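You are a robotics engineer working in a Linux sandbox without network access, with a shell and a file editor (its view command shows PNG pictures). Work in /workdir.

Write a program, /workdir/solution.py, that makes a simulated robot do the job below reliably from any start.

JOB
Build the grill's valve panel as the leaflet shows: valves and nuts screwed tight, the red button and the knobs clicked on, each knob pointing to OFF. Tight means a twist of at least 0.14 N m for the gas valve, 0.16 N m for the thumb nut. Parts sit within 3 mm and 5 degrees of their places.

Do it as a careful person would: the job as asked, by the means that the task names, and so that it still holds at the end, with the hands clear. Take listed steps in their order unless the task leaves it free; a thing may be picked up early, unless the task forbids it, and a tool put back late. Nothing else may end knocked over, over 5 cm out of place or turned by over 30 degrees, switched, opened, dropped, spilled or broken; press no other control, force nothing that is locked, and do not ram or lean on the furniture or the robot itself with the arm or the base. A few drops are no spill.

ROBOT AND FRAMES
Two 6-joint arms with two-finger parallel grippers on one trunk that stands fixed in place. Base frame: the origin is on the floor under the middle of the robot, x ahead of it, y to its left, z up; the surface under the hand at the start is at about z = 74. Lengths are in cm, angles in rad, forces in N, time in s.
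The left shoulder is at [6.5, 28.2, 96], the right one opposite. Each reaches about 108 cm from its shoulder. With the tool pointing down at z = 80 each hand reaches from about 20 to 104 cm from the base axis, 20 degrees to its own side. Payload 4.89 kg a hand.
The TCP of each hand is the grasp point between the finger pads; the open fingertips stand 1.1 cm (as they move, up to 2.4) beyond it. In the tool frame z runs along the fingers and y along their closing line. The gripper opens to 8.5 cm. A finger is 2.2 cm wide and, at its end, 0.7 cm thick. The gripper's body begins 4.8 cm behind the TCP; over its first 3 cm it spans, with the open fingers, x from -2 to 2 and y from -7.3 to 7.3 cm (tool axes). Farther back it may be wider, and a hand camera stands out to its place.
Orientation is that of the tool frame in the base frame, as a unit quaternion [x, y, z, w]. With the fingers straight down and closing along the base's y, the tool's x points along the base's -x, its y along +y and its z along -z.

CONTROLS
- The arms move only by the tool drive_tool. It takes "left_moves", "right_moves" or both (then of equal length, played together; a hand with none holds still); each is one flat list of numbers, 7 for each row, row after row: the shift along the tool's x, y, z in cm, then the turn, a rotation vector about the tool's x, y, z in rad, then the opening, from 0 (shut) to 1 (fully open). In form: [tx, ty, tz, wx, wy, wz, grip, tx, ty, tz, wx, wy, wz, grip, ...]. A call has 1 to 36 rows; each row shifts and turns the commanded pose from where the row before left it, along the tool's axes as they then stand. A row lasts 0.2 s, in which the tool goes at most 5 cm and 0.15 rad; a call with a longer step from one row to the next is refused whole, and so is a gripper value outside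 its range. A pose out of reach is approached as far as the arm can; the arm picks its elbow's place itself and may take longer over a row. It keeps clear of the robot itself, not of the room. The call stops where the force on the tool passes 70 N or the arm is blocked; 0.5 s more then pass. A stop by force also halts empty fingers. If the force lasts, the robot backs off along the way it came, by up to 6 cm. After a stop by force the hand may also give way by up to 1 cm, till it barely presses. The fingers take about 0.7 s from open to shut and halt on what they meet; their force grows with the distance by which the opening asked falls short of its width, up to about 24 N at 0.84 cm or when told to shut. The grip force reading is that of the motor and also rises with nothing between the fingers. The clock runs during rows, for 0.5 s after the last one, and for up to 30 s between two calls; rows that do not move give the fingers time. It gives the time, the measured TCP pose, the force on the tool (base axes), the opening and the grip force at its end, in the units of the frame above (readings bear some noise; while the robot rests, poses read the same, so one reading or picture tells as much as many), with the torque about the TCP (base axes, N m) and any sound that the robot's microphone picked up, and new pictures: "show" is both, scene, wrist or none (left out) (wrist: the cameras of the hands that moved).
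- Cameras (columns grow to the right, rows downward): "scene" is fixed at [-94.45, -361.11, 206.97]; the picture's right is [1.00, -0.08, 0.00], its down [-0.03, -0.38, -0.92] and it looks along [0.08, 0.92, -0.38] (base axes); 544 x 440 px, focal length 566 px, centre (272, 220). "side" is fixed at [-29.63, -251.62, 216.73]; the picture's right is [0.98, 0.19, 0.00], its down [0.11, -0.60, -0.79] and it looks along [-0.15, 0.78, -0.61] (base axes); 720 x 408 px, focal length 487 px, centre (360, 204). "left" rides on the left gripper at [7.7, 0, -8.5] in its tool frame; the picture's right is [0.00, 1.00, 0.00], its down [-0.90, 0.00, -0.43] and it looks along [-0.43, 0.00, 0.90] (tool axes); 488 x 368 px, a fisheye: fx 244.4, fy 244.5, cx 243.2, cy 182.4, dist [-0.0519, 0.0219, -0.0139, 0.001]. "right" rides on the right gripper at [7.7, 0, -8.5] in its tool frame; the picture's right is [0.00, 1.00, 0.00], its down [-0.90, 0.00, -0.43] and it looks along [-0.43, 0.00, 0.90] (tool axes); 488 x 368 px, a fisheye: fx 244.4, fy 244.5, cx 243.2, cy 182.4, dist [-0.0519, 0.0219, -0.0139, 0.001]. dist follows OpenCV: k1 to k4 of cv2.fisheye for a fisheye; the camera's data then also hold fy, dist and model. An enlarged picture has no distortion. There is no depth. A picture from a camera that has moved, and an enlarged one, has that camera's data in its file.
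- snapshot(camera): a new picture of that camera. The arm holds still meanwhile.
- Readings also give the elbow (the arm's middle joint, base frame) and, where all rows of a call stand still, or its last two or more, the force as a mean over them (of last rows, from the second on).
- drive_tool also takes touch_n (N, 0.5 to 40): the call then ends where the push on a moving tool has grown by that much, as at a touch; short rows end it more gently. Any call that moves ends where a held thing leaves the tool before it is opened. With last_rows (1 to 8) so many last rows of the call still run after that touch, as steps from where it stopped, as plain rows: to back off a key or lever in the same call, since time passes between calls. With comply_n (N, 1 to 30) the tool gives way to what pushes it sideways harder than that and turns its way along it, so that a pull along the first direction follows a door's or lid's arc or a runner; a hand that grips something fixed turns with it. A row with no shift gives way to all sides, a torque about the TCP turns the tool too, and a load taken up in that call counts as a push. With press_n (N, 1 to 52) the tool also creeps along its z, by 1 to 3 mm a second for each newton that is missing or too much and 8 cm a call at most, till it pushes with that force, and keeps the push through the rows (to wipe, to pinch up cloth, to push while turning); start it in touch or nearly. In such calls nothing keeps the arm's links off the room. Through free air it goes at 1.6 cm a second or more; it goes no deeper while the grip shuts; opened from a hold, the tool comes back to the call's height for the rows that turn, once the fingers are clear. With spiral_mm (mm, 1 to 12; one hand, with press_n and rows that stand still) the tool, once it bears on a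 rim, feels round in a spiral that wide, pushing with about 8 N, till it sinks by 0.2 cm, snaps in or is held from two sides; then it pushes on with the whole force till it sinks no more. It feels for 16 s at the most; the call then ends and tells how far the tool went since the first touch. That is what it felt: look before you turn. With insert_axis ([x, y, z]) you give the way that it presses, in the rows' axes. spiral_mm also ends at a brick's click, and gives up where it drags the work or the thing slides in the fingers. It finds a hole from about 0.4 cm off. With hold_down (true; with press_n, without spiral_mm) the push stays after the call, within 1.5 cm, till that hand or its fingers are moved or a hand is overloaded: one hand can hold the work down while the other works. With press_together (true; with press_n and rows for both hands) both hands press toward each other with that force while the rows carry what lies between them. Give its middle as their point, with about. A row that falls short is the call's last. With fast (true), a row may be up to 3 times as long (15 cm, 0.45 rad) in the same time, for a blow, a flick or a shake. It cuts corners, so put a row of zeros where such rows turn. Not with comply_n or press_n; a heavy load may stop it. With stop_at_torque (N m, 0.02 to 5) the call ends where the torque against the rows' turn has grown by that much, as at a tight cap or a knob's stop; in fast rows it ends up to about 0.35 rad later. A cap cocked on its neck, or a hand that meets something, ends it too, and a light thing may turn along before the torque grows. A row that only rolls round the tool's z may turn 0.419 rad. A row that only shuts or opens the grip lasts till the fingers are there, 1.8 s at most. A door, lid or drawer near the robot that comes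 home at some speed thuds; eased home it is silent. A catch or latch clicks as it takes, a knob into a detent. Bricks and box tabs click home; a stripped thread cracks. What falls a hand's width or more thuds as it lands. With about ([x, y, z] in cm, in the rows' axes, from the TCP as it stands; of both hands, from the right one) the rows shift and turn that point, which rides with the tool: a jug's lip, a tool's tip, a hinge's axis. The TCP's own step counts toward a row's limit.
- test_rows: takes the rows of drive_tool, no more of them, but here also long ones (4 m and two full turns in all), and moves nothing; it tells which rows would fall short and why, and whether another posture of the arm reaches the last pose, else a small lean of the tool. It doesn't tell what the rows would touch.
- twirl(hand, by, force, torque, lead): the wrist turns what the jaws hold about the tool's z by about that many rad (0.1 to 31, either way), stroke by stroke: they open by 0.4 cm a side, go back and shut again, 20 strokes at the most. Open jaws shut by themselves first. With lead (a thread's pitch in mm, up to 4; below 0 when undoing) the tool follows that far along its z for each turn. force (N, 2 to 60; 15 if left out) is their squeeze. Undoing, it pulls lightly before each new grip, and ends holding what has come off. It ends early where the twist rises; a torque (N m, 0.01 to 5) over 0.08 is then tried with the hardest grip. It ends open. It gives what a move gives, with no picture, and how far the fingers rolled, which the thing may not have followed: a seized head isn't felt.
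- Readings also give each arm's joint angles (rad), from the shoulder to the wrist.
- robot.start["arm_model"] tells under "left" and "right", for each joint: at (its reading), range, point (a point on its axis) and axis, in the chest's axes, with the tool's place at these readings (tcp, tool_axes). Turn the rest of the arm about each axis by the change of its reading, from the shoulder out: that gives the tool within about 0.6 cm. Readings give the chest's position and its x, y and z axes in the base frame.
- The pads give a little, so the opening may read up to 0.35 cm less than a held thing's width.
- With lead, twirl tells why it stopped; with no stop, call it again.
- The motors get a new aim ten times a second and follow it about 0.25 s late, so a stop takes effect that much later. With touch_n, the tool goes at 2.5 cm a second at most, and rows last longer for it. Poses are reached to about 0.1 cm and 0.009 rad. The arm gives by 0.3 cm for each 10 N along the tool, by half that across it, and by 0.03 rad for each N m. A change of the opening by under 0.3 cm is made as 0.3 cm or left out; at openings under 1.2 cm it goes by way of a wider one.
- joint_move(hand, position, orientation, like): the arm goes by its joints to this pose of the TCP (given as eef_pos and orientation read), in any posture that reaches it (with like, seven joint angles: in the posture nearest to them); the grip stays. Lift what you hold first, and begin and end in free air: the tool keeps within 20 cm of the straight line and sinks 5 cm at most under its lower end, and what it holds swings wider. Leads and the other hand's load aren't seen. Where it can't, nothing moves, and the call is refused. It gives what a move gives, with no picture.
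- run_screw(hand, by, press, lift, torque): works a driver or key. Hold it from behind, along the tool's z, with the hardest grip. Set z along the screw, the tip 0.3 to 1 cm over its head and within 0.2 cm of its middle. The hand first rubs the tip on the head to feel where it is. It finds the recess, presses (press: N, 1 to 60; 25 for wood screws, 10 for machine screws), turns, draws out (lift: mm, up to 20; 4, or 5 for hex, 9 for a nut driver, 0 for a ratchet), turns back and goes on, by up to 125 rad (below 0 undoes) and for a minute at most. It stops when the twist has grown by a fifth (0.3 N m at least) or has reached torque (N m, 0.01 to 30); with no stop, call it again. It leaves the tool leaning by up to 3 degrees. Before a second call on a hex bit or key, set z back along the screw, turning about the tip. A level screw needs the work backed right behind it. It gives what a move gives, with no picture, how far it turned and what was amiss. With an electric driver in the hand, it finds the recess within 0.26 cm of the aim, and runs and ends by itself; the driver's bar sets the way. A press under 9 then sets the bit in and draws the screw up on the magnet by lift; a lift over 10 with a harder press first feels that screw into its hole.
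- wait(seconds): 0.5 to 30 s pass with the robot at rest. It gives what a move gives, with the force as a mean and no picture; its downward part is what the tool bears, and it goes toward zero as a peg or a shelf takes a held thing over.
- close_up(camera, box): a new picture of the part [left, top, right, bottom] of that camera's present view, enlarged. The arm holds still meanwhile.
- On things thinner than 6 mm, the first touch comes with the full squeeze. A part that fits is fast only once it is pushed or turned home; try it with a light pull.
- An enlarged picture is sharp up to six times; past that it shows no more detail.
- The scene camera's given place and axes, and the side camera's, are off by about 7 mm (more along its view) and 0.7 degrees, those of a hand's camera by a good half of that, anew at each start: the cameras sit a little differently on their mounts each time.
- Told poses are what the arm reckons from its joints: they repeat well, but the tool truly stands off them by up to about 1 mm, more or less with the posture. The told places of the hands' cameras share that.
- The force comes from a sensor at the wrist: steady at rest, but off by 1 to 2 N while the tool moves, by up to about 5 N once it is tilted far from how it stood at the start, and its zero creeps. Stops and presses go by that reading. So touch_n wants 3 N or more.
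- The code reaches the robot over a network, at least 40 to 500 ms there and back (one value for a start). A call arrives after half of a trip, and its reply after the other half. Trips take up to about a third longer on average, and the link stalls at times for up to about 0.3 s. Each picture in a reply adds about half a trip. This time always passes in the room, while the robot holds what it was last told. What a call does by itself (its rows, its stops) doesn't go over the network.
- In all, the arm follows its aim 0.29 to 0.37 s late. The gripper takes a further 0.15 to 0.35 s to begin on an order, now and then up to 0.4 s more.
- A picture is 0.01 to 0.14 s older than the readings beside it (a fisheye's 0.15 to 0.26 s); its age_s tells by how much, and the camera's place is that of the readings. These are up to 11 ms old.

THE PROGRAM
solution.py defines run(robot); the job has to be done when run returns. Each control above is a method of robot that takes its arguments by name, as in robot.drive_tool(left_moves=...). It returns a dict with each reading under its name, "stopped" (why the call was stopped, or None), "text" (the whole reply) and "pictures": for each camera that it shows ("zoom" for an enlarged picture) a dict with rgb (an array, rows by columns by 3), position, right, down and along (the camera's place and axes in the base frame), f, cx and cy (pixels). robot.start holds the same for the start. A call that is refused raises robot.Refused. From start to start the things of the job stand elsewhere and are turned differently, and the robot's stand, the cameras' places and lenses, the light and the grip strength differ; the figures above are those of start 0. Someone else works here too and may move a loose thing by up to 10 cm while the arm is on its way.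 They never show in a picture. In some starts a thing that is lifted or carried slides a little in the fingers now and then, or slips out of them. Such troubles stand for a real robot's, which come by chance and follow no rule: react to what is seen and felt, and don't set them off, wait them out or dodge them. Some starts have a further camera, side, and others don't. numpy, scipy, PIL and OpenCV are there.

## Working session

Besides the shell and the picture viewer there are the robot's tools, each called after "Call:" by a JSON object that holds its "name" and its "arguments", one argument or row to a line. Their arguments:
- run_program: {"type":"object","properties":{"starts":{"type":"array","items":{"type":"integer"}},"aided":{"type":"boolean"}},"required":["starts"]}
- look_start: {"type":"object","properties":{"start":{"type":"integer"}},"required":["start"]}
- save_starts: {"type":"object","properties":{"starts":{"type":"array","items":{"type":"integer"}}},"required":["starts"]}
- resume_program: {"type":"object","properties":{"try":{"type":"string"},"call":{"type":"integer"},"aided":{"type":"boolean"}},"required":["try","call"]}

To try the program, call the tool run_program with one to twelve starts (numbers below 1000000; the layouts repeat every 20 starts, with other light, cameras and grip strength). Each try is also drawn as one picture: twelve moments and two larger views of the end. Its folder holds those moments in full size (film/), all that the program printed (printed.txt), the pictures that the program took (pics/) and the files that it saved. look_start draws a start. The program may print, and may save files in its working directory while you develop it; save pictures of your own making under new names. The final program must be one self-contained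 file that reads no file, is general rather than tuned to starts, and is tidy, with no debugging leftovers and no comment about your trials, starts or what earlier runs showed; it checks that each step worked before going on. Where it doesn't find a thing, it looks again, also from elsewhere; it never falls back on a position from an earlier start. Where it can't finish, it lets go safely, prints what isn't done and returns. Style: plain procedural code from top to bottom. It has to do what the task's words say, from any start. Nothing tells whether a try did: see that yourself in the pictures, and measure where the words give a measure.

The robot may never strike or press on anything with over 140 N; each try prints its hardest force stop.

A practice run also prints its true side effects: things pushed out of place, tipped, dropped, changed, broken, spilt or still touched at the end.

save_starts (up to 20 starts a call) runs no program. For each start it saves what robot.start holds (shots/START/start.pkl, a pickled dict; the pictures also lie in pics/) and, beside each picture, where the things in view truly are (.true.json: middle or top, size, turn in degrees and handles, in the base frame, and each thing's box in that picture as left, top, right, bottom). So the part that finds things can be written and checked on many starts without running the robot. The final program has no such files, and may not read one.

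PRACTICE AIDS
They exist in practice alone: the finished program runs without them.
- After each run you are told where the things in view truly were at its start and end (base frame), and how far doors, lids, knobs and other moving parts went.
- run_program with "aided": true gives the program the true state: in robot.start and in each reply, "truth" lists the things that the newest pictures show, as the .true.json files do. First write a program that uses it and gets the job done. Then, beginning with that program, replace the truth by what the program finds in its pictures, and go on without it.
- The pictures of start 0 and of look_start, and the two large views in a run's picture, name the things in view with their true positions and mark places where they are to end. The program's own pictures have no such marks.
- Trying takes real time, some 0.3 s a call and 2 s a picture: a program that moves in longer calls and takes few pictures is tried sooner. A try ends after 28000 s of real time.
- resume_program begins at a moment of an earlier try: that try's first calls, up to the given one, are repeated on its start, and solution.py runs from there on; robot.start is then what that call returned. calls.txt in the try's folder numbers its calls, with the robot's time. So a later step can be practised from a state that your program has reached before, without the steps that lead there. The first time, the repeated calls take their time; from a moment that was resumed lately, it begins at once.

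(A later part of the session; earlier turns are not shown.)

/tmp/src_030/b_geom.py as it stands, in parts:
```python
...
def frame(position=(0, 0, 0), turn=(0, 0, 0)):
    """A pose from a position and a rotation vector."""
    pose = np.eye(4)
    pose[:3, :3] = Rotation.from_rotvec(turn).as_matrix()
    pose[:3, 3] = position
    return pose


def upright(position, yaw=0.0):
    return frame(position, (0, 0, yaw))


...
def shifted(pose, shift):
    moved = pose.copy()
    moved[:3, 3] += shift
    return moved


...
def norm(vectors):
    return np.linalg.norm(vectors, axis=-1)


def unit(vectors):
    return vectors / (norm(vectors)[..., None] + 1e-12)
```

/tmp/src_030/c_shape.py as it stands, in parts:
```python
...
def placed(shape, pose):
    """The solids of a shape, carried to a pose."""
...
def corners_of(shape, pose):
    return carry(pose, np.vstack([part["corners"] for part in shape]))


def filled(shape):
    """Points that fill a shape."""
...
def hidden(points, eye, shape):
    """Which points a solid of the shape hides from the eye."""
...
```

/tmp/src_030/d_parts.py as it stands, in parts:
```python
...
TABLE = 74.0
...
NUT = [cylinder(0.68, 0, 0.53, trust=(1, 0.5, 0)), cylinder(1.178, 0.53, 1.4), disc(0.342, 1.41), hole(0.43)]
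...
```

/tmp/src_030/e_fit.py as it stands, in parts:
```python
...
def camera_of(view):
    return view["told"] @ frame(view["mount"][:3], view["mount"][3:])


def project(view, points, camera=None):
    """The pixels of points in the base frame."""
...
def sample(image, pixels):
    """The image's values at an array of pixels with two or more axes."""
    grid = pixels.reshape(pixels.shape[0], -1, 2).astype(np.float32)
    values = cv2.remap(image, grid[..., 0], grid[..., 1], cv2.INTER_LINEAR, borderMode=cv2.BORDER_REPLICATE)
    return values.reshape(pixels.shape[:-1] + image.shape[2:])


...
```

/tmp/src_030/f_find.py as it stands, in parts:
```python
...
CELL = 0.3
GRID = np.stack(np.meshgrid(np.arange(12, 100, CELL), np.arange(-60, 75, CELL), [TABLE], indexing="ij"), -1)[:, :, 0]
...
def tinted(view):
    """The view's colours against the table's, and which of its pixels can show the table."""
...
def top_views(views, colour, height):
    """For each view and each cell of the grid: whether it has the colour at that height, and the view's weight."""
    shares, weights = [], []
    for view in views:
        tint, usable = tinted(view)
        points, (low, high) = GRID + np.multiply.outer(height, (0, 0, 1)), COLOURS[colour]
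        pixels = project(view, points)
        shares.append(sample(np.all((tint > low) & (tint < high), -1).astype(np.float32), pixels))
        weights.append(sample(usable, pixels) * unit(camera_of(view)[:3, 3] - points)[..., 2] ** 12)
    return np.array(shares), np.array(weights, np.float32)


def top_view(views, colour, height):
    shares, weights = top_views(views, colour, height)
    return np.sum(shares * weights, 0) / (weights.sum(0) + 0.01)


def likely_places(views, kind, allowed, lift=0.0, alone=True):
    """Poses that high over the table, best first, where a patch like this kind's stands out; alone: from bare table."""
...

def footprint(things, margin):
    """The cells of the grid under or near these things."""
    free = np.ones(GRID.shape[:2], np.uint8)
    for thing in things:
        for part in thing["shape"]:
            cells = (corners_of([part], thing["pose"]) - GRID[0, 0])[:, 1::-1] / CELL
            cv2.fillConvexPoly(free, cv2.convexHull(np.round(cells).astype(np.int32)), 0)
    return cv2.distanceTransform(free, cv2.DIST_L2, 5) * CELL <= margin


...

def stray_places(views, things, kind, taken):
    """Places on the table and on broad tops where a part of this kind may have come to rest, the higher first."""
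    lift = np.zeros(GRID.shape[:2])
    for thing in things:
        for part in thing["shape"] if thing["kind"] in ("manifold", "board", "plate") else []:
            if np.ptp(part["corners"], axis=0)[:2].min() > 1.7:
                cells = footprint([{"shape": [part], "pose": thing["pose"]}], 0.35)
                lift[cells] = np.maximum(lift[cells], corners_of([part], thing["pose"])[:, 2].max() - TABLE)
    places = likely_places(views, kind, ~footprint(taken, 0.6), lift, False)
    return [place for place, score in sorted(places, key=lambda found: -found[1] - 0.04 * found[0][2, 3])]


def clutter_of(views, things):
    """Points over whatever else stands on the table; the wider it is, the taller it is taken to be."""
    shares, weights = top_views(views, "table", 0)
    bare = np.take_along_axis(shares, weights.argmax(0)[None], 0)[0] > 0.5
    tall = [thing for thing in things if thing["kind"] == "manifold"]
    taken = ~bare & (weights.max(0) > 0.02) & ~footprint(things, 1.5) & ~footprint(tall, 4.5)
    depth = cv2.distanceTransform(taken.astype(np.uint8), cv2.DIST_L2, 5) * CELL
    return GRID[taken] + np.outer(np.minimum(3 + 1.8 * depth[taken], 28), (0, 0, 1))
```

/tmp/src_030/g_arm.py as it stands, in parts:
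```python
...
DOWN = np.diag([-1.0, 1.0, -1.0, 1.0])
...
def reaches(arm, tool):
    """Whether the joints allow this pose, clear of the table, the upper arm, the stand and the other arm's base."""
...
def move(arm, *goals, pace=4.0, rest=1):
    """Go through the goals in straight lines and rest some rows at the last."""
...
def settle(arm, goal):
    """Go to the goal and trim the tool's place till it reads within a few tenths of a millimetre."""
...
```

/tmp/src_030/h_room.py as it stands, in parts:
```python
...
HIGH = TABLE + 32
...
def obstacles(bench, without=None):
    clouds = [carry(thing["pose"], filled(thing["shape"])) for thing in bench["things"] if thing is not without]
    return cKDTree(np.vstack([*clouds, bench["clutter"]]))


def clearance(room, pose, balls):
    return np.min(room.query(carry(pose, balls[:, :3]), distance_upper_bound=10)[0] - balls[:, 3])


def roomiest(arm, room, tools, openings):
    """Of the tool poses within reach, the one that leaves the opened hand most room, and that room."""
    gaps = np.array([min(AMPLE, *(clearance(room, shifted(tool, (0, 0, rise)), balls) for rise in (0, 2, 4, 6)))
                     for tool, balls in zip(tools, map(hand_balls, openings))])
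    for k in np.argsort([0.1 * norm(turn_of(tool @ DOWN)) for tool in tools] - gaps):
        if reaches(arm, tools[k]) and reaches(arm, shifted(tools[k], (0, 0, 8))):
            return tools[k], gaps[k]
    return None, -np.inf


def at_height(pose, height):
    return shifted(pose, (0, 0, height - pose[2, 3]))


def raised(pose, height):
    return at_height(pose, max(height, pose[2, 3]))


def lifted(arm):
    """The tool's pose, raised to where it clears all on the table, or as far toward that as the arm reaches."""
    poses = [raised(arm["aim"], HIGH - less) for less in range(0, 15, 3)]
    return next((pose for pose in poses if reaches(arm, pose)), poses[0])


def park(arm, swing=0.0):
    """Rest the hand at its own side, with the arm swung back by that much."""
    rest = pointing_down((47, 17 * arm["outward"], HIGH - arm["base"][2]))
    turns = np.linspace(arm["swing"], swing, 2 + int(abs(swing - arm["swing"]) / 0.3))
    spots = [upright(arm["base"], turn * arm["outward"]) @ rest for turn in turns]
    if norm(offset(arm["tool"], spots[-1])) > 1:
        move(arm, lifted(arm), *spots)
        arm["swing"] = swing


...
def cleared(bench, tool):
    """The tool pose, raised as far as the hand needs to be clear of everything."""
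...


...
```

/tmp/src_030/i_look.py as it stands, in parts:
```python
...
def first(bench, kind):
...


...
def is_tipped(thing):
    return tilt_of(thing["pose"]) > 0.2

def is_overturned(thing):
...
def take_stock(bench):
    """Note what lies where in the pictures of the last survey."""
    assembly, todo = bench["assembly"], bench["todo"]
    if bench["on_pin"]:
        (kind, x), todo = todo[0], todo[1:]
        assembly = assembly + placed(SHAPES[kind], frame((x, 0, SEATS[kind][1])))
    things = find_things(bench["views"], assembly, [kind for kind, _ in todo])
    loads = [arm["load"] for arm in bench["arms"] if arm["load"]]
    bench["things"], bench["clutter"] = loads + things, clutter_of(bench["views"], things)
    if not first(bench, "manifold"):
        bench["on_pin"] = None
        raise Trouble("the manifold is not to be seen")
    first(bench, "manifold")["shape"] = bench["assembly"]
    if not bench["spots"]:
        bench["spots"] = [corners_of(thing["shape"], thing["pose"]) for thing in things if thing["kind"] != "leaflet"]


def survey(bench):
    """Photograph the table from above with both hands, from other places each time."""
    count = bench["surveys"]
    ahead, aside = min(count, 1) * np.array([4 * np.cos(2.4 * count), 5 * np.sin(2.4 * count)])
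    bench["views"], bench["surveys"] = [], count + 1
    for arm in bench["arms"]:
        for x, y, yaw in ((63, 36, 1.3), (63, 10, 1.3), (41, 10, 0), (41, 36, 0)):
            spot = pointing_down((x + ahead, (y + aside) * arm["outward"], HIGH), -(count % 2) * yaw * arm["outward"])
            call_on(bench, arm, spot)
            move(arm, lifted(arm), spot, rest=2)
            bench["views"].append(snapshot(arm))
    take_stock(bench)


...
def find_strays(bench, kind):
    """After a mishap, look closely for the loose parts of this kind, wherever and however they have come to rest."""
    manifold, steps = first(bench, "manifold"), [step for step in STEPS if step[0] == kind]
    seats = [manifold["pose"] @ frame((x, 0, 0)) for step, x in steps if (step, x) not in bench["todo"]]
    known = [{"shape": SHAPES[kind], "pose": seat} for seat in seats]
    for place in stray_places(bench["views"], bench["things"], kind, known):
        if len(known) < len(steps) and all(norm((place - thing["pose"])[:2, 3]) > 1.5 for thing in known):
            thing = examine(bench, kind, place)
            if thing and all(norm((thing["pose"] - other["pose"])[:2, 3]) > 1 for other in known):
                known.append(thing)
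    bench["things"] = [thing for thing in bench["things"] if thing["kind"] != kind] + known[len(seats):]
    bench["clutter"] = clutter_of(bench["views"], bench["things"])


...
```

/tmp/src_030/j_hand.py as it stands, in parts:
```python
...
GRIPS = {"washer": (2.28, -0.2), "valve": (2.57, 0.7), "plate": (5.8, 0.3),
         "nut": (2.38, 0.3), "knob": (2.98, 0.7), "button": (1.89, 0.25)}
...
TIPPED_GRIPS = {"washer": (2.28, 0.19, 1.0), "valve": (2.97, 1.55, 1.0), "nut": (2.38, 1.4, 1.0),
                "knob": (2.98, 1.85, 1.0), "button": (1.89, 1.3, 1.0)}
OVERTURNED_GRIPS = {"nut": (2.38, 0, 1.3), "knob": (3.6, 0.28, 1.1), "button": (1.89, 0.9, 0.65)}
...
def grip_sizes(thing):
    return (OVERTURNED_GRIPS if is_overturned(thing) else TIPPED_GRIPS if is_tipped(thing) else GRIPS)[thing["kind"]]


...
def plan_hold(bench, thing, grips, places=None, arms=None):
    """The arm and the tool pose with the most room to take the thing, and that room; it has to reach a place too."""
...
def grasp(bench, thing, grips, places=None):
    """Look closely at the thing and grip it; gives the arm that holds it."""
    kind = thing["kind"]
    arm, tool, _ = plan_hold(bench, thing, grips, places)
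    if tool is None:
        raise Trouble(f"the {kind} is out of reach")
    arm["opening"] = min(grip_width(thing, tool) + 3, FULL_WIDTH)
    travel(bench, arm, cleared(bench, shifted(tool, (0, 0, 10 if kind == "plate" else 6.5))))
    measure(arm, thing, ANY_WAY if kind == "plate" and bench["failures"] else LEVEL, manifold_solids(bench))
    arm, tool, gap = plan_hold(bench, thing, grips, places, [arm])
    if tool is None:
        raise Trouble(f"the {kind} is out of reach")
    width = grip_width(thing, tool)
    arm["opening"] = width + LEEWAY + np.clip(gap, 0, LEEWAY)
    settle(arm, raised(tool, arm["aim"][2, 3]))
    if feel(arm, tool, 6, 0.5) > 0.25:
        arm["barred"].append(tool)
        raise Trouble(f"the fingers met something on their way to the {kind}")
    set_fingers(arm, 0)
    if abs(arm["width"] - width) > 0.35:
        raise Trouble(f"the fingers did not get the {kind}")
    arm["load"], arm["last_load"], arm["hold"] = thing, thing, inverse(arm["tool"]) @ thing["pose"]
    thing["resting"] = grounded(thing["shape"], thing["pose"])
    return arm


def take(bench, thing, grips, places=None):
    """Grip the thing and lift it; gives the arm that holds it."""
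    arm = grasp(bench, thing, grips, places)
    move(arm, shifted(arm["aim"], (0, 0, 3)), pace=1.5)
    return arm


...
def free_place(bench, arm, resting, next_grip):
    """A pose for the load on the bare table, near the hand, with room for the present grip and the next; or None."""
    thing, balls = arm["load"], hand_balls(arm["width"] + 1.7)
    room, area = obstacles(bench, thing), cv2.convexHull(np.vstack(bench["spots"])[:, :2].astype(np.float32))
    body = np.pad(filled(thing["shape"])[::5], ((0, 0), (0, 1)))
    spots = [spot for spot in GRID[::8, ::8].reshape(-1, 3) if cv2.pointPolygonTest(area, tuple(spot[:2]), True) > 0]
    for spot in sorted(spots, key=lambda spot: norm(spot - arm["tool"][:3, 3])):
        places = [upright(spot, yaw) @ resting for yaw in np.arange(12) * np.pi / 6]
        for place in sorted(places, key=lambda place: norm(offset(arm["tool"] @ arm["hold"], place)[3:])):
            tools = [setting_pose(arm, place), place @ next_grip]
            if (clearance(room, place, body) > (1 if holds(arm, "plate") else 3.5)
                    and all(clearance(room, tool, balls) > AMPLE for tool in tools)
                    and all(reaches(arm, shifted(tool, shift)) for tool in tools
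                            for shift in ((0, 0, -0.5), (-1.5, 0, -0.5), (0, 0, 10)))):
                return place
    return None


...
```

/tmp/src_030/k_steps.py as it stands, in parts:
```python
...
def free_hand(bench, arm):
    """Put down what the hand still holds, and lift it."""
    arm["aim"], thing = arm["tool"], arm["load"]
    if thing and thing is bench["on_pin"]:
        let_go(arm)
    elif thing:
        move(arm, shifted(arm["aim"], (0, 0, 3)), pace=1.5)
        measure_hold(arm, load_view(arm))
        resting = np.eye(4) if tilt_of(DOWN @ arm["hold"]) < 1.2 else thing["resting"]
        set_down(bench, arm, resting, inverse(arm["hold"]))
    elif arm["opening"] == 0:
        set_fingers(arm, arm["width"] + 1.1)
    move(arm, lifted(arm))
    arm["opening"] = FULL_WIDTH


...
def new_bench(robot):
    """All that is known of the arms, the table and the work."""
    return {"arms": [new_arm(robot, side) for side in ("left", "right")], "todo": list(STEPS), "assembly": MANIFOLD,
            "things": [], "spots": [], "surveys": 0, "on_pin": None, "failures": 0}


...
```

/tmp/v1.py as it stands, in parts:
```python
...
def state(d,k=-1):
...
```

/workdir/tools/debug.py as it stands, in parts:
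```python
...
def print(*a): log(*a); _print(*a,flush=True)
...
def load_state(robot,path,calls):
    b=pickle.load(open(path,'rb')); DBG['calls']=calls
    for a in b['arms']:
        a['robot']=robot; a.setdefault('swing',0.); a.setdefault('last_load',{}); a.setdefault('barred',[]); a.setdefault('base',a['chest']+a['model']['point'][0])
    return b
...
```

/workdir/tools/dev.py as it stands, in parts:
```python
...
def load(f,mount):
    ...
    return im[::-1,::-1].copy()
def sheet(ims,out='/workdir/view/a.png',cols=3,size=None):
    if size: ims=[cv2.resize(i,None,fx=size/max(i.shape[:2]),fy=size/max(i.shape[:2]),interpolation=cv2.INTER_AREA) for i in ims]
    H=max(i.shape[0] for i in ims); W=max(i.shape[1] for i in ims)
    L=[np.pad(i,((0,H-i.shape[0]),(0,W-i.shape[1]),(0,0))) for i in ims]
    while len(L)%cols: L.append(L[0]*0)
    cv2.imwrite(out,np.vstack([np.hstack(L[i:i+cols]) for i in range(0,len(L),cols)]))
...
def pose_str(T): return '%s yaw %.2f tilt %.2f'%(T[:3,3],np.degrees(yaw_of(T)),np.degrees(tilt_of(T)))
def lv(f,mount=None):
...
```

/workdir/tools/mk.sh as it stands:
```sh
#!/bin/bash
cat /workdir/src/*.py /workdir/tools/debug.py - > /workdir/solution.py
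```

View /workdir/runs/031_start71/film.png

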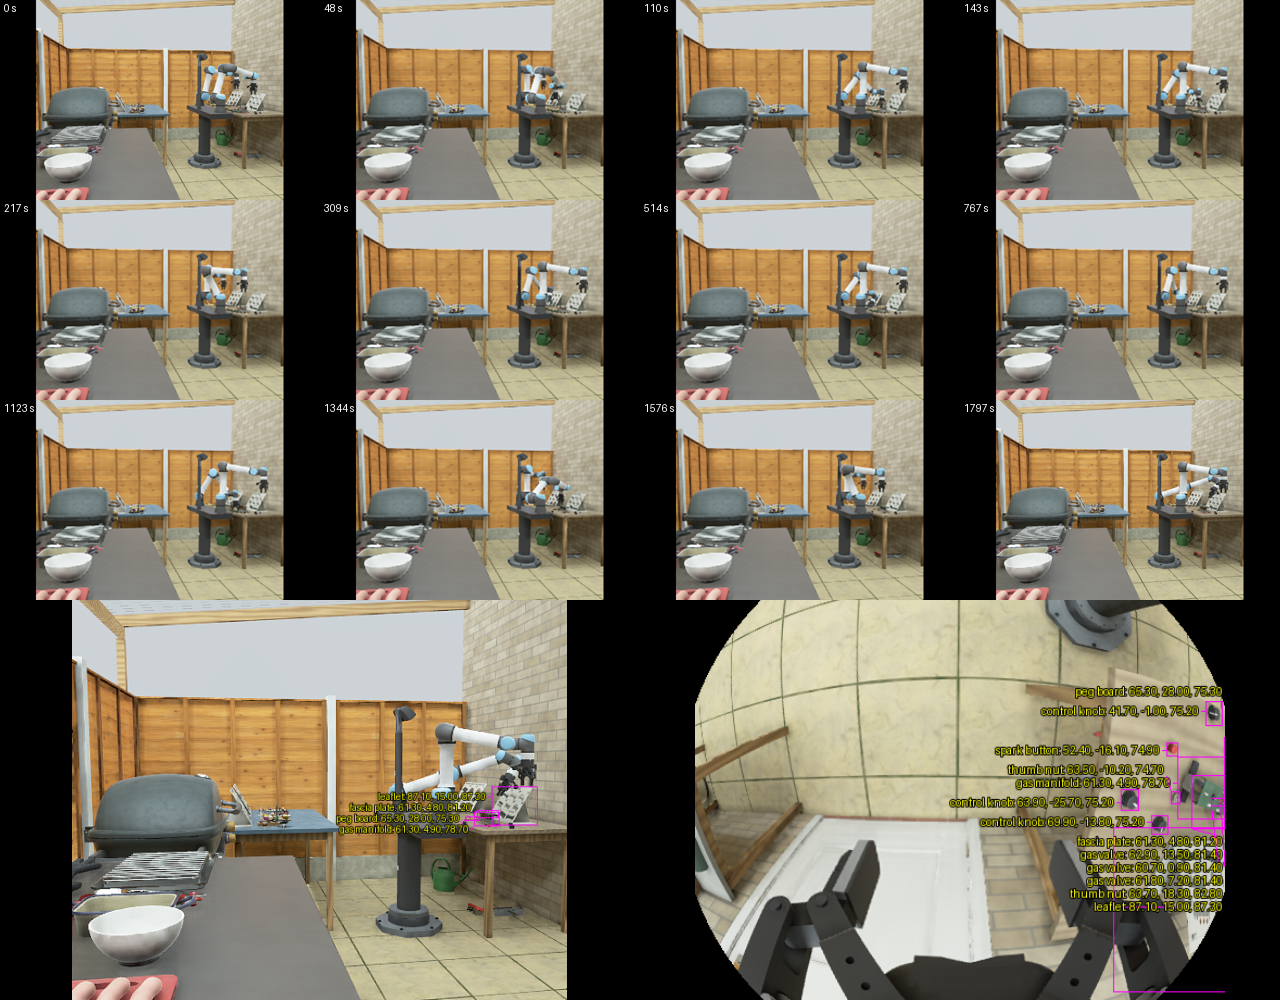

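```bash
cd /workdir/runs/031_start64; n=$(grep -n ">> dropped nut" log.txt | cut -d: -f1); tail -n +$n log.txt | grep -v "fit \|^   \(leaflet\|board\|button\|knob\|manifold\)" | grep "examine\|Trying\|stopped\|== state\|^   nut\|dropped" | cut -c1-170 | head -75
```

```text
>> dropped nut row 11 of 20 [49.91  7.06 86.  ] y9.9 t0.0
Trying again: dropped the nut.
   nut [ 41.1  -14.64  73.97] y0.5 t0.0 0.86 0.95
   nut [ 71.04 -43.56  74.04] y-0.2 t0.0 0.33 0.49
>> examine nut [ 41.1 -14.7  74. ] -> (array([ 41.2, -14.7,  74.7]), 0) truth [([41.2, -14.7, 74.7], 0)]
>> examine nut [62.7 21.6 74. ] -> None truth []
>> examine nut [ 67.8 -18.   74. ] -> None truth []
>> examine nut [ 22.5 -26.7  74. ] -> None truth []
>> examine nut [65.4 -0.  74. ] -> None truth []
>> examine nut [ 70.8 -43.2  74. ] -> None truth []
>> examine nut [22.8 67.8 74. ] -> None truth []
>> examine nut [66.9 -9.  74. ] -> None truth []
== state 07_370 call 370
   #385 t 1296.8 l [49.75  9.29 85.27] y10.6 t0.4 F [ 1.7 -1.4 -2.1] T [0.2  0.23 0.03] w 2.4 stopped in row 8 (left hand): TOUCH; 
   #390 t 1469.9 l [49.7   9.27 84.84] y-34.0 t0.8 F [ 1.9 -1.7  0. ] T [ 0.24  0.29 -0.01] w 3.68 fingers rolled: 3.473 strokes: 4 stopped: the twist at the wrist rose t
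== state 08_395 call 395
Trying again: no nut is to be seen.
   nut [ 75.41 -52.34  74.01] y0.6 t0.0 0.39 0.59
>> examine nut [ 67.8 -17.7  74. ] -> None truth []
>> examine nut [ 75.3 -52.8  74. ] -> None truth []
>> examine nut [72.9 63.  74. ] -> None truth []
>> examine nut [ 58.2 -59.7  74. ] -> None truth []
>> examine nut [ 67.2 -13.5  74. ] -> None truth []
>> examine nut [62.7 21.6 74. ] -> None truth []
>> examine nut [ 24.3 -15.6  74. ] -> None truth []
>> examine nut [23.1 73.5 74. ] -> None truth []
== state 08_468 call 468
Trying again: no nut is to be seen.
   nut [ 49.38 -10.89  73.95] y0.2 t0.0 0.76 0.58
>> examine nut [ 49.2 -10.8  74. ] -> (array([ 49.5, -10.9,  74.6]), 0) truth [([49.6, -10.9, 74.7], 0)]
== state 08_493 call 493
   #497 t 1806.7 r [ 48.55 -11.04  83.72] y12.6 t32.7 F [ 1.2  0.3 -0.4] T [-0.02  0.17 -0.04] w 3.16 stopped in row 7 (right hand): TOUCH; 
Trying again: the fingers met something on their way to the nut.
   nut [ 75.49 -48.82  74.  ] y0.5 t0.0 0.39 0.58
>> examine nut [ 67.8 -18.   74. ] -> None truth []
>> examine nut [ 75.9 -48.6  74. ] -> None truth []
>> examine nut [65.4  0.3 74. ] -> None truth []
>> examine nut [ 67.2 -13.5  74. ] -> None truth []
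>> examine nut [ 66.9 -10.5  74. ] -> None truth []
>> examine nut [65.4  2.7 74. ] -> None truth []
>> examine nut [66.6 -8.1 74. ] -> None truth []
>> examine nut [ 58.5 -52.8  74. ] -> None truth []
== state 08_569 call 569
Trying again: no nut is to be seen.
   nut [ 69.51 -48.19  73.98] y-0.2 t0.0 0.38 0.52
>> examine nut [62.7 21.6 74. ] -> None truth []
   #597 t 2127.4 l [87.96 22.13 95.49] y-60.9 t0.5 F [-3.8 -1.9  2.9] T [ 0.4  -0.22  0.17] w 8.48 stops so far: 1, the hardest at 70 N stopped in row 21 (left hand): the
Trying again: the left hand stopped short: stopped in row 21 (left hand): the force on the tool passed its limit at 70 N (the readings are from after the stop); the comma
   nut [ 72.62 -47.14  74.01] y0.1 t0.0 0.24 0.63
>> examine nut [ 72.3 -47.1  74. ] -> None truth []
>> examine nut [62.7 21.6 74. ] -> None truth []
>> examine nut [ 20.4 -27.   74. ] -> None truth []
>> examine nut [ 67.8 -18.   74. ] -> None truth []
>> examine nut [65.4 -0.  74. ] -> None truth []
>> examine nut [ 54.9 -51.6  74. ] -> None truth []
>> examine nut [ 67.2 -13.8  74. ] -> None truth []
>> examine nut [ 66.9 -10.5  74. ] -> None truth []
== state 08_660 call 660
Trying again: no nut is to be seen.
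   nut [72.93 62.64 74.01] y0.5 t0.0 0.56 0.40
>> examine nut [62.7 21.6 74. ] -> None truth []
>> examine nut [ 67.8 -17.7  74. ] -> None truth []
>> examine nut [ 67.2 -13.8  74. ] -> None truth []
>> examine nut [65.4  0.3 74. ] -> None truth []
>> examine nut [ 72.9 -46.8  74. ] -> None truth []
>> examine nut [66.6 -8.7 74. ] -> None truth []
>> examine nut [ 66.9 -11.1  74. ] -> None truth []
>> examine nut [72.6 62.7 74. ] -> None truth []
== state 08_733 call 733
Trying again: no nut is to be seen.
   nut [ 48.5  -10.92  73.98] y0.2 t0.0 0.55 0.46
>> examine nut [62.7 21.6 74. ] -> None truth []
>> examine nut [ 71.4 -51.3  74. ] -> None truth []
>> examine nut [72.6 63.3 74. ] -> None truth []
>> examine nut [ 67.5 -17.7  74. ] -> None truth []
```

```bash
cd /workdir/runs/031_start78; grep ">> dropped knob" log.txt; grep -B2 "out of reach.$" log.txt | cut -c1-300; cd ../031_start64; grep -B4 "limit at 70" log.txt | cut -c1-200 | head; cat /tmp/v1.py | head -30
```

```text
>> dropped knob row 16 of 34 [ 47.25 -16.6   84.5 ] y-167.5 t0.0
>> dropped knob row 6 of 11 [ 43.9  -11.15  77.84] y50.3 t97.4
>> dropped knob row 17 of 22 [ 51.44 -11.64  85.7 ] y-97.8 t0.0
>> examine knob [14.1 15.6 74. ] -> None truth []
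   #838 t 2883.9 l [22.91 28.68 87.18] y30.6 t0.2 F [-0.9 -0.8 -0.2] T [ 0.1  -0.14 -0.02] w 8.52 left hand out of reach, approached as far as the arm can: row 7 (row 7: the arm would meet the robot's body; short by 0.7 cm and 0.035 rad)
Trying again: the left hand stopped short: out of reach.
--
>> examine knob [43.2 60.3 74. ] -> None truth []
   #1029 t 3552.1 l [25.99 36.34 86.2 ] y-14.0 t0.0 F [-0.2 -0.1 -0.1] T [ 0.04 -0.02  0.  ] w 8.52 left hand out of reach, approached as far as the arm can: row 13 (row 13: the arm would meet the robot's body; short by 2.2 cm and 0.122 rad)
Trying again: the left hand stopped short: out of reach.
   #591 t 2106.5 l [62.74 21.59 90.16] y-74.2 t0.1 F [ 1.5 -1.6 -0.3] T [0.25 0.21 0.  ] w 8.52
   #593 t 2110.7 l [62.78 21.58 82.99] y-0.1 t0.3 F [ 1.6 -2.1 -0.6] T [0.33 0.22 0.03] w 8.52
   #595 t 2114.8 l [62.77 21.63 90.14] y74.5 t0.3 F [ 1.6 -1.8 -0.1] T [0.28 0.23 0.01] w 8.52
>> examine nut [62.7 21.6 74. ] -> None truth []
   #597 t 2127.4 l [87.96 22.13 95.49] y-60.9 t0.5 F [-3.8 -1.9  2.9] T [ 0.4  -0.22  0.17] w 8.48 stops so far: 1, the hardest at 70 N stopped in row 21 (left hand): the force on the tool passed its 
Trying again: the left hand stopped short: stopped in row 21 (left hand): the force on the tool passed its limit at 70 N (the readings are from after the stop); the commanded pose is now the measured 
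exec(open('/workdir/tools/dev.py').read())
def state(d,k=-1):
    f=sorted(glob.glob(d+'/state_*.pkl'),key=lambda f:int(f.split('_')[-1][:-4]))[k]; return pickle.load(open(f,'rb'))
if __name__=='__main__':
    b=state('runs/021_start14'); ims=[]
    for n in ('p251','p260'):
        v=lv('runs/021_start14/%s.pkl'%n); F=pickle.load(open('runs/021_start14/%s.fits'%n,'rb'))
        ims+=[v['rgb'][::-1,::-1,::-1].copy(),draw(v,[(b['assembly'],F[2][2])],cover=placed(NUT,F[1][2]))]
    for d,n in (('13','p174'),('12','p181'),('7','p071'),('4','p071')):
        ims.append(lv('runs/021_start%s/%s.pkl'%(d,n))['rgb'][::-1,::-1,::-1].copy())
    sheet(ims,cols=4,size=450)
    for d,k in (('13',-1),('12',-1)):
        b=state('runs/021_start'+d,k); kind=b['todo'][0][0]; t=first(b,kind)
        print([(o['kind'],o['pose'][:2,3].round(1)) for o in b['things']],len(b['clutter']))
        print(plan_hold(b,t,tipped_grips(t))[2],plan_hold(b,t,tipped_grips(t,True))[2])
```

```bash
cd /workdir; cat tools/dev.py | cut -c1-220 | head -40; cat > /tmp/sv.py <<'EOF'
exec(open('/tmp/v1.py').read().split("if __name__")[0])
def surveys(d):
    """list of (views, state) for each survey followed by a state"""
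    fs=sorted(glob.glob(d+'/p*.pkl'),key=lambda f:int(f.split('/p')[-1][:-4])); out=[]; cur=[]
    for f in fs:
        v=pickle.load(open(f,'rb'))
        if v['dist'] is not None: cur.append(f)
        else: cur=[]
        if len(cur)==8: out.append(cur); cur=[]
    return out
EOF
cat > /tmp/t1.py <<'EOF'
exec(open('/tmp/sv.py').read())
d='runs/031_start64'; S=surveys(d); print(len(S)); b=state(d,-1)
ims=[]
for fs in S[2:]:
    views=[lv(f) for f in fs]
    things=[t for t in b['things'] if t['kind']!='nut']
    sh=top_view(views,'nut',1.3)
    c=np.round((np.array([49.6,-10.9])-GRID[0,0,:2])/CELL).astype(int)
    rgb=np.zeros(GRID.shape[:2]+(3,)); W=0
    for v in views:
        pts=GRID+(0,0,1.3); px=project(v,pts); w=sample(tinted(v)[1],px)*unit(camera_of(v)[:3,3]-pts)[...,2]**12
        rgb+=sample(v['rgb'],px)*w[...,None]; W=W+w
    rgb/=(W+1e-3)[...,None]
    cut=lambda a:cv2.resize(a[c[0]-30:c[0]+30,c[1]-30:c[1]+30].astype(np.uint8),(200,200),interpolation=cv2.INTER_NEAREST)
    ims.append(np.vstack([cut(rgb[...,::-1]),cut(np.dstack([sh*255]*3))]))
cv2.imwrite('view/a.png',np.hstack(ims[:8]))
EOF
python3 /tmp/t1.py
```

```text
import sys,pickle,glob,time; sys.path.insert(0,'/workdir/tools')
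src=''.join(open(f).read() for f in sorted(glob.glob('/workdir/src/*.py')))
exec(compile(src,'solution','exec'))
np.set_printoptions(precision=3,suppress=True,linewidth=150)
def load(f,mount):
    p=pickle.load(open(f,'rb'))
    T=np.eye(4)
    if 'tool' in p: T[:3,3],T[:3,:3]=p['tool']
    v=as_view(p,T,p.get('width',8.5),mount); v['name']=f; return v
def draw(view,items,scale=1,cover=()):
    im=cv2.resize(view['rgb'],None,fx=scale,fy=scale,interpolation=cv2.INTER_CUBIC)[...,::-1].copy()
    for shape,pose in items:
        pts,px,n,tr,sc=visible_edges(view,shape,pose,cover)
        if len(px)==0: continue
        off,sure=edge_offsets(view,px,n,np.maximum(0.02*sc,0.9))
        for p,s in zip(px,sure):
            cv2.circle(im,tuple(np.round(((p+0.5)*scale-0.5)*16).astype(int)),12,(0,255,0) if s>0.4 else (255,0,255),-1,cv2.LINE_AA,4)
    return im[::-1,::-1].copy()
def sheet(ims,out='/workdir/view/a.png',cols=3,size=None):
    if size: ims=[cv2.resize(i,None,fx=size/max(i.shape[:2]),fy=size/max(i.shape[:2]),interpolation=cv2.INTER_AREA) for i in ims]
    H=max(i.shape[0] for i in ims); W=max(i.shape[1] for i in ims)
    L=[np.pad(i,((0,H-i.shape[0]),(0,W-i.shape[1]),(0,0))) for i in ims]
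    while len(L)%cols: L.append(L[0]*0)
    cv2.imwrite(out,np.vstack([np.hstack(L[i:i+cols]) for i in range(0,len(L),cols)]))
def rect(view,O,A,B,na,nb,res,gridon=True):
    """a to the right, b up; grid labelled in cm from O"""
    a,b=np.meshgrid((np.arange(na)-na//2)/res,-(np.arange(nb)-nb//2)/res)
    uv=project(view,np.array(O)+a[...,None]*A+b[...,None]*B).astype(np.float32)
    im=cv2.remap(view['rgb'],uv[...,0],uv[...,1],cv2.INTER_CUBIC)[...,::-1].copy()
    if not gridon: return im
    o=im.copy()
    for k in np.arange(-40,41,0.5 if res>70 else 1):
        x=int(round(na//2+k*res)); y=int(round(nb//2-k*res))
        if 0<=x<na: cv2.line(o,(x,0),(x,nb),(255,255,0)); cv2.putText(im,'%g'%k,(x+2,10),0,0.35,(255,0,255))
        if 0<=y<nb: cv2.line(o,(0,y),(na,y),(255,255,0)); cv2.putText(im,'%g'%k,(2,y-2),0,0.35,(255,0,255))
    return cv2.addWeighted(im,0.7,o,0.3,0)
def pose_str(T): return '%s yaw %.2f tilt %.2f'%(T[:3,3],np.degrees(yaw_of(T)),np.degrees(tilt_of(T)))
def lv(f,mount=None):
    v=pickle.load(open(f,'rb')); v['name']=f
    v['tone']=cv2.GaussianBlur(np.sqrt(v["rgb"].astype(np.float32) + 8), (0, 0), 0.9)
12
```

View /workdir/view/a.png

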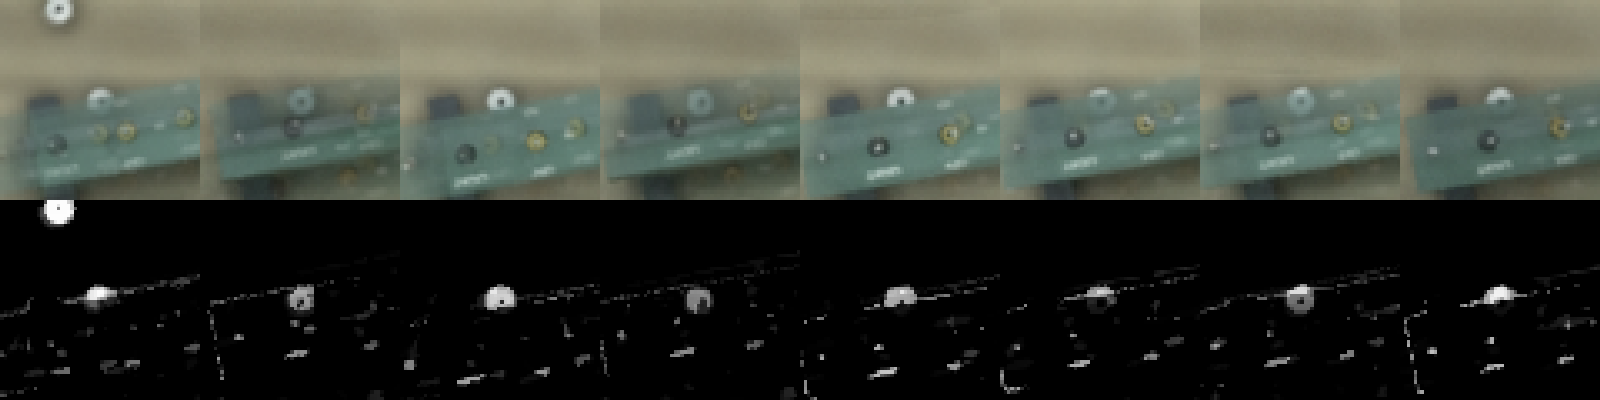

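```bash
cd /workdir; python3 - <<'EOF'
def sub(path, old, new):
    s=open(path).read(); assert s.count(old)==1,(path,old,s.count(old)); open(path,'w').write(s.replace(old,new))
f='src/f_find.py'
sub(f,'''        pixels = project(view, points)
        shares.append(sample(np.all((tint > low) & (tint < high), -1).astype(np.float32), pixels))
        weights.append(sample(usable, pixels) * unit(camera_of(view)[:3, 3] - points)[..., 2] ** 12)
''','''        pixels, eye = project(view, points), camera_of(view)[:3, 3]
        in_sight = ~hidden(points.reshape(-1, 3), eye, view.get("cover", ())).reshape(points.shape[:2])
        shares.append(sample(np.all((tint > low) & (tint < high), -1).astype(np.float32), pixels))
        weights.append(sample(usable, pixels) * in_sight * unit(eye - points)[..., 2] ** 12)
''')
sub(f,'''def footprint(things, margin):
    """The cells of the grid under or near these things."""
    free = np.ones(GRID.shape[:2], np.uint8)
    for thing in things:
        for part in thing["shape"]:
            cells = (corners_of([part], thing["pose"]) - GRID[0, 0])[:, 1::-1] / CELL
            cv2.fillConvexPoly(free, cv2.convexHull(np.round(cells).astype(np.int32)), 0)
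    return cv2.distanceTransform(free, cv2.DIST_L2, 5) * CELL <= margin
''','''def distance_from(patches):
    """How far each cell of the grid lies from the nearest patch; a patch is the outline around some points."""
    free = np.ones(GRID.shape[:2], np.uint8)
    for points in patches:
        cells = (points - GRID[0, 0])[:, 1::-1] / CELL
        cv2.fillConvexPoly(free, cv2.convexHull(np.round(cells).astype(np.int32)), 0)
    return cv2.distanceTransform(free, cv2.DIST_L2, 5) * CELL


def footprint(things, margin):
    """The cells of the grid under or near these things."""
    return distance_from([corners_of([part], thing["pose"]) for thing in things for part in thing["shape"]]) <= margin
''')
s=open(f).read(); a=s.index('def stray_places'); b=s.index('def clutter_of')
s=s[:a]+'''def stray_places(views, things, kind, taken, area):
    """Places on the table and on broad tops where a part of this kind may have come to rest, the likelier first."""
    tops = [placed([part], thing["pose"])[0] for thing in things if thing["kind"] in ("manifold", "board", "plate")
            for part in thing["shape"] if np.ptp(part["corners"], axis=0)[:2].min() > 1.7]
    lift = np.max([(distance_from([top["corners"]]) <= 0.35) * (top["corners"][:, 2].max() - TABLE) for top in tops], 0)
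    cover = [top for top in tops if norm(np.ptp(top["corners"], axis=0)) > 20]
    # A wall stands behind the leaflet, so the hand keeps to this side of it.
    allowed = ~footprint([*taken, *(thing for thing in things if thing["kind"] == "leaflet")], 0.6)
    allowed = allowed * (GRID[..., 0] < area[:, 0].max() + 10) * np.interp(distance_from([area]), (5, 30), (1, 0.4))
    places = likely_places([{**view, "cover": cover} for view in views], kind, allowed, lift, False)
    return [place for place, score in sorted(places, key=lambda found: -found[1] - 0.04 * found[0][2, 3])]


'''+s[b:]
open(f,'w').write(s)
f='src/i_look.py'
sub(f,'''    if not bench["spots"]:
        bench["spots"] = [corners_of(thing["shape"], thing["pose"]) for thing in things if thing["kind"] != "leaflet"]
''','''    if bench["area"] is None:
        lying = [thing for thing in things if thing["kind"] != "leaflet"]
        bench["area"] = np.vstack([corners_of(thing["shape"], thing["pose"]) for thing in lying])
''')
sub(f,'bench["things"], kind, known):','bench["things"], kind, known, bench["area"]):')
sub(f,'move(arm, lifted(arm), spot, rest=2)','move(arm, *way_up(arm), spot, rest=2)')
f='src/j_hand.py'
sub(f,'''    room, area = obstacles(bench, thing), cv2.convexHull(np.vstack(bench["spots"])[:, :2].astype(np.float32))
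    body = np.pad(filled(thing["shape"])[::5], ((0, 0), (0, 1)))
    spots = [spot for spot in GRID[::8, ::8].reshape(-1, 3) if cv2.pointPolygonTest(area, tuple(spot[:2]), True) > 0]
''','''    room, body = obstacles(bench, thing), np.pad(filled(thing["shape"])[::5], ((0, 0), (0, 1)))
    spots = GRID[::8, ::8][distance_from([bench["area"]])[::8, ::8] == 0]
''')
sub(f,'cleared(bench, shifted(tool, (0, 0, 10 if kind == "plate" else 6.5)))','cleared(bench, drawn_back(tool, 10 if kind == "plate" else 6.5))')
sub(f,'settle(arm, raised(tool, arm["aim"][2, 3]))','settle(arm, drawn_back(tool, (arm["aim"] - tool)[2, 3]))')
sub(f,'''    move(arm, shifted(arm["aim"], (0, 0, 3)), pace=1.5)
    return arm''','''    move(arm, drawn_back(arm["aim"], 3), pace=1.5)
    return arm''')
f='src/h_room.py'
sub(f,'''def roomiest(''','''def drawn_back(tool, rise):
    """The tool pose, drawn back along the fingers till it is that much higher."""
    return shifted(tool, rise * tool[:3, 2] / tool[2, 2])


def roomiest(''')
sub(f,'clearance(room, shifted(tool, (0, 0, rise)), balls) for rise','clearance(room, drawn_back(tool, rise), balls) for rise')
sub(f,'reaches(arm, shifted(tools[k], (0, 0, 8)))','reaches(arm, drawn_back(tools[k], 8))')
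s=open(f).read(); a=s.index('def lifted'); b=s.index('def park')
s=s[:a]+'''def way_up(arm):
    """Tool poses that lift the hand clear of all on the table; at the edge of its reach it goes in or out as well."""
    poses, inward = [arm["aim"]], unit((arm["base"] - arm["aim"][:3, 3]) * (1, 1, 0))
    for height in np.arange(HIGH, arm["aim"][2, 3] + 0.5, -3.9)[::-1]:
        steps = [shifted(at_height(poses[-1], height), shift * inward) for shift in (0, 2, -2, 4, -4)]
        poses.append(next((pose for pose in steps if reaches(arm, pose)), steps[0]))
    return poses[1:] or poses


'''+s[b:]
s=s.replace('move(arm, lifted(arm), *spots)','move(arm, *way_up(arm), *spots)')
open(f,'w').write(s)
f='src/k_steps.py'
sub(f,'move(arm, lifted(arm))','move(arm, *way_up(arm))')
sub(f,'"spots": []','"area": None')
sub('tools/debug.py',"    for a in b['arms']:\n        a['robot']","    if 'spots' in b: b['area']=np.vstack(b.pop('spots'))\n    for a in b['arms']:\n        a['robot']")
EOF
grep -n "lifted\|raised(" src/*.py | cut -c1-150; awk 'length>120' src/*.py
cat > /tmp/t1.py <<'EOF'
exec(open('/tmp/sv.py').read())
d='runs/031_start64'; S=surveys(d); b=state(d,-1); area=np.vstack(b['spots'])
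things=[t for t in b['things'] if t['kind']!='nut']
known=[{'shape':NUT,'pose':first(b,'manifold')['pose']@frame((-13.6,0,0))}]
for fs in S[2:]:
    views=[lv(f) for f in fs]; t=time.time()
    P=stray_places(views,things,'nut',known,area)
    print('%.1fs'%(time.time()-t),[('HIT' if norm(p[:2,3]-(49.6,-10.9))<1.5 else '')+'%.0f,%.0f,%.0f'%tuple(p[:3,3]) for p in P])
EOF
python3 /tmp/t1.py
```

```text
src/h_room.py:37:def raised(pose, height):
src/h_room.py:84:    return raised(tool, clear_height(obstacles(bench), tool, hand_balls(FULL_WIDTH), 0))
src/j_hand.py:152:    return raised(tool, touching_height(tool, hand_balls(arm["width"])))
1.0s ['41,-15,74', 'HIT49,-11,74', '23,-27,74', '71,-43,74', '23,-10,74', '22,-4,74', '68,-33,74', '74,-45,74']
1.0s ['HIT49,-11,74', '24,-16,74', '24,-32,74', '24,1,74', '75,-53,74', '58,-59,74', '68,-33,74', '62,47,74']
0.9s ['HIT49,-11,74', '20,-29,74', '20,-13,74', '68,-45,74', '18,-29,74', '18,-13,74', '78,-50,74', '77,-20,74']
1.0s ['HIT49,-11,74', '76,-49,74', '59,-53,74', '24,14,74', '77,-57,74', '25,-28,74', '31,-18,74', '52,-27,74']
1.0s ['HIT49,-11,74', '22,-16,74', '21,-33,74', '69,-48,74', '22,2,74', '68,-33,74', '36,42,74', '52,-27,74']
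1.0s ['21,-27,74', '72,-47,74', '21,-10,74', '55,-52,74', 'HIT49,-11,74', '76,-49,74', '68,-33,74', '56,43,74']
1.0s ['HIT49,-11,74', '73,-47,74', '24,17,74', '52,-27,74', '68,-33,74', '62,48,74', '32,-18,74', '73,-52,74']
0.9s ['50,-13,82', 'HIT49,-11,74', '20,-14,74', '71,-51,74', '20,-32,74', '18,-31,74', '68,-33,74', '18,0,74']
0.9s ['24,-27,74', 'HIT49,-11,74', '24,-11,74', '72,-44,74', '24,-4,74', '68,-33,74', '75,-46,74', '52,-28,74']
1.0s ['24,-16,74', '23,-33,74', '74,-53,74', '23,2,74', '57,-60,74', '68,-33,74', '62,47,74', '73,64,74']
```

```bash
cd /workdir; python3 - <<'EOF'
def sub(path, old, new):
    s=open(path).read(); assert s.count(old)==1,(path,old,s.count(old)); open(path,'w').write(s.replace(old,new))
sub('src/j_hand.py','''    return (OVERTURNED_GRIPS if is_overturned(thing) else TIPPED_GRIPS if is_tipped(thing) else GRIPS)[thing["kind"]]
''','''    sizes = OVERTURNED_GRIPS if is_overturned(thing) else TIPPED_GRIPS if is_tipped(thing) else GRIPS
    return sizes.get(thing["kind"], GRIPS[thing["kind"]])
''')
EOF
(cat tools/resume.py; echo "RESUME.update(steps=1,states=['031_start71/state_08_477.pkl','031_start64/state_08_493.pkl'])") | tools/mk.sh
cat > /tmp/t2.py <<'EOF'
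exec(open('/tmp/sv.py').read())
for f in ('031_start71/state_08_477','031_start64/state_08_493'):
    b=pickle.load(open('runs/%s.pkl'%f,'rb')); t=first(b,'nut')
    G=(tipped_grips if is_tipped(t) else upright_grips)
    for m in (False,True):
        a,tool,gap=plan_hold(b,t,G(t,m)); print(f,m,a['side'],pose_str(tool@DOWN),'%.2f'%gap)
b=pickle.load(open('runs/031_start71/state_08_570.pkl','rb')); a=b['arms'][0]
a['aim']=upright((64.56,-10.3,77.5),np.pi)@frame(turn=(0,-0.57,0))@DOWN; print(a['aim'][:3,2])
print([p[:3,3].round(1) for p in way_up(a)])
EOF
python3 /tmp/t2.py
```

```text
031_start71/state_08_477 False right [ 63.929 -10.844  76.798] yaw 118.36 tilt 32.66 0.53
031_start71/state_08_477 True right [ 63.929 -10.844  76.798] yaw -61.64 tilt 32.66 0.53
031_start64/state_08_493 False right [ 49.533 -10.857  76.474] yaw 11.84 tilt 0.00 -0.74
031_start64/state_08_493 True right [ 48.637 -11.045  76.686] yaw 11.84 tilt 32.66 0.84
[-0.54   0.    -0.842]
[array([ 64.6, -10.3,  78.7]), array([ 64.6, -10.3,  82.6]), array([ 64.6, -10.3,  86.5]), array([ 64.6, -10.3,  90.4]), array([63.1, -9. , 94.3]), array([61.6, -7.6, 98.2]), array([ 61.6,  -7.6, 102.1]), array([ 60.1,  -6.3, 106. ])]
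```

Call:
{"name": "resume_program", "arguments": {
  "try": "031_start71",
  "call": 477,
  "aided": true
}}

```text
start 71: the program ran to its end; ended at 1837 s after 76 calls; force stops 0; side effects: none; picture: runs/032_start71/film.png
truly, at the start (base frame, cm): gas manifold middle [61.3, 5.0, 78.7], turned -99.0 degrees; sealing washer middle [59.5, 27.5, 76.2], turned -85.0 degrees; sealing washer middle [65.3, 28.0, 76.2], turned -85.0 degrees; sealing washer middle [71.1, 28.6, 76.2], turned -85.0 degrees; fascia plate middle [49.1, 6.1, 74.8], turned -90.0 degrees; gas valve middle [48.0, 29.2, 75.3], turned -136.0 degrees; gas valve middle [49.0, 37.7, 75.3], turned 72.0 degrees; gas valve middle [42.6, 16.1, 75.3], turned 29.0 degrees; thumb nut middle [78.4, -11.8, 74.7], turned -8.0 degrees; thumb nut middle [73.1, -21.1, 74.7], turned 70.0 degrees; control knob middle [69.9, -13.8, 75.2], turned -95.0 degrees; control knob middle [41.7, -1.0, 75.2], turned -170.0 degrees; control knob middle [63.9, -25.7, 75.2], turned -33.0 degrees; spark button middle [52.4, -16.1, 74.9], turned 140.0 degrees; peg board middle [65.3, 28.0, 75.3], turned -85.0 degrees; leaflet middle [87.1, 15.0, 87.3], turned -95.0 degrees
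truly, at the end (base frame, cm): gas manifold middle [61.4, 4.8, 78.7], turned -100.0 degrees; fascia plate middle [61.4, 4.7, 81.2], turned -100.0 degrees; gas valve middle [62.9, 13.5, 81.4], turned 52.0 degrees; gas valve middle [60.7, 0.9, 81.4], turned 174.0 degrees; gas valve middle [61.8, 7.2, 81.4], turned 20.0 degrees; thumb nut middle [59.1, -8.6, 82.8], turned -174.0 degrees; thumb nut middle [63.7, 18.2, 82.8], turned 36.0 degrees; control knob middle [69.9, -13.8, 75.2], turned -95.0 degrees; control knob middle [41.7, -1.0, 75.2], turned -170.0 degrees; control knob middle [63.9, -25.7, 75.2], turned -33.0 degrees; spark button middle [52.4, -16.1, 74.9], turned 140.0 degrees; blueberry dish middle [51.0, 64.8, 76.6], turned -90.0 degrees; wire trivet middle [70.0, 64.3, 75.5], turned -90.0 degrees; dough round middle [53.0, 87.9, 75.8], turned 25.0 degrees; dough round middle [45.6, 87.9, 75.8], turned -44.0 degrees
resumed 031_start71/state_08_477.pkl
The panel is built.
```

Call:
{"name": "resume_program", "arguments": {
  "try": "031_start64",
  "call": 493,
  "aided": true
}}

```text
start 64: the program ran to its end; ended at 2091 s after 61 calls; force stops 0; side effects: none; picture: runs/033_start64/film.png
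truly, at the start (base frame, cm): gas manifold middle [52.3, -4.1, 78.7], turned -79.0 degrees; sealing washer middle [40.7, 16.5, 76.2], turned -90.0 degrees; sealing washer middle [46.5, 16.5, 76.2], turned -90.0 degrees; sealing washer middle [52.3, 16.5, 76.2], turned -90.0 degrees; fascia plate middle [32.9, 3.0, 74.8], turned -92.0 degrees; gas valve middle [56.7, 24.3, 75.3], turned 63.0 degrees; gas valve middle [46.0, 23.4, 75.3], turned 74.0 degrees; gas valve middle [61.0, 33.9, 75.3], turned -50.0 degrees; thumb nut middle [37.6, -30.7, 74.7], turned 116.0 degrees; thumb nut middle [41.2, -14.7, 74.7], turned 31.0 degrees; control knob middle [32.1, -18.5, 75.2], turned 39.0 degrees; control knob middle [50.9, -27.1, 75.2], turned -109.0 degrees; control knob middle [67.4, -32.5, 75.2], turned -113.0 degrees; spark button middle [32.8, -36.9, 74.9], turned -144.0 degrees; peg board middle [46.5, 16.5, 75.3], turned -90.0 degrees; leaflet middle [74.0, 3.1, 87.3], turned -83.0 degrees
truly, at the end (base frame, cm): gas manifold middle [52.2, -4.1, 78.7], turned -80.0 degrees; fascia plate middle [52.2, -4.0, 81.2], turned -80.0 degrees; gas valve middle [52.9, -8.0, 81.4], turned 79.0 degrees; gas valve middle [50.6, 4.6, 81.4], turned 75.0 degrees; gas valve middle [51.7, -1.7, 81.4], turned -19.0 degrees; thumb nut middle [54.7, -17.5, 82.8], turned -33.0 degrees; thumb nut middle [49.7, 9.3, 82.8], turned 15.0 degrees; control knob middle [32.1, -18.5, 75.2], turned 39.0 degrees; control knob middle [50.9, -27.1, 75.2], turned -109.0 degrees; control knob middle [67.4, -32.5, 75.2], turned -113.0 degrees; spark button middle [32.8, -36.9, 74.9], turned -144.0 degrees; wire trivet middle [55.0, 54.3, 75.5], turned -90.0 degrees; blueberry dish middle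 [36.0, 54.8, 76.6], turned -90.0 degrees; dough round middle [38.0, 77.9, 75.8], turned 25.0 degrees; dough round middle [30.6, 77.9, 75.8], turned -44.0 degrees; dough round middle [38.0, 85.5, 75.8], turned 2.0 degrees
resumed 031_start64/state_08_493.pkl
The panel is built.
```

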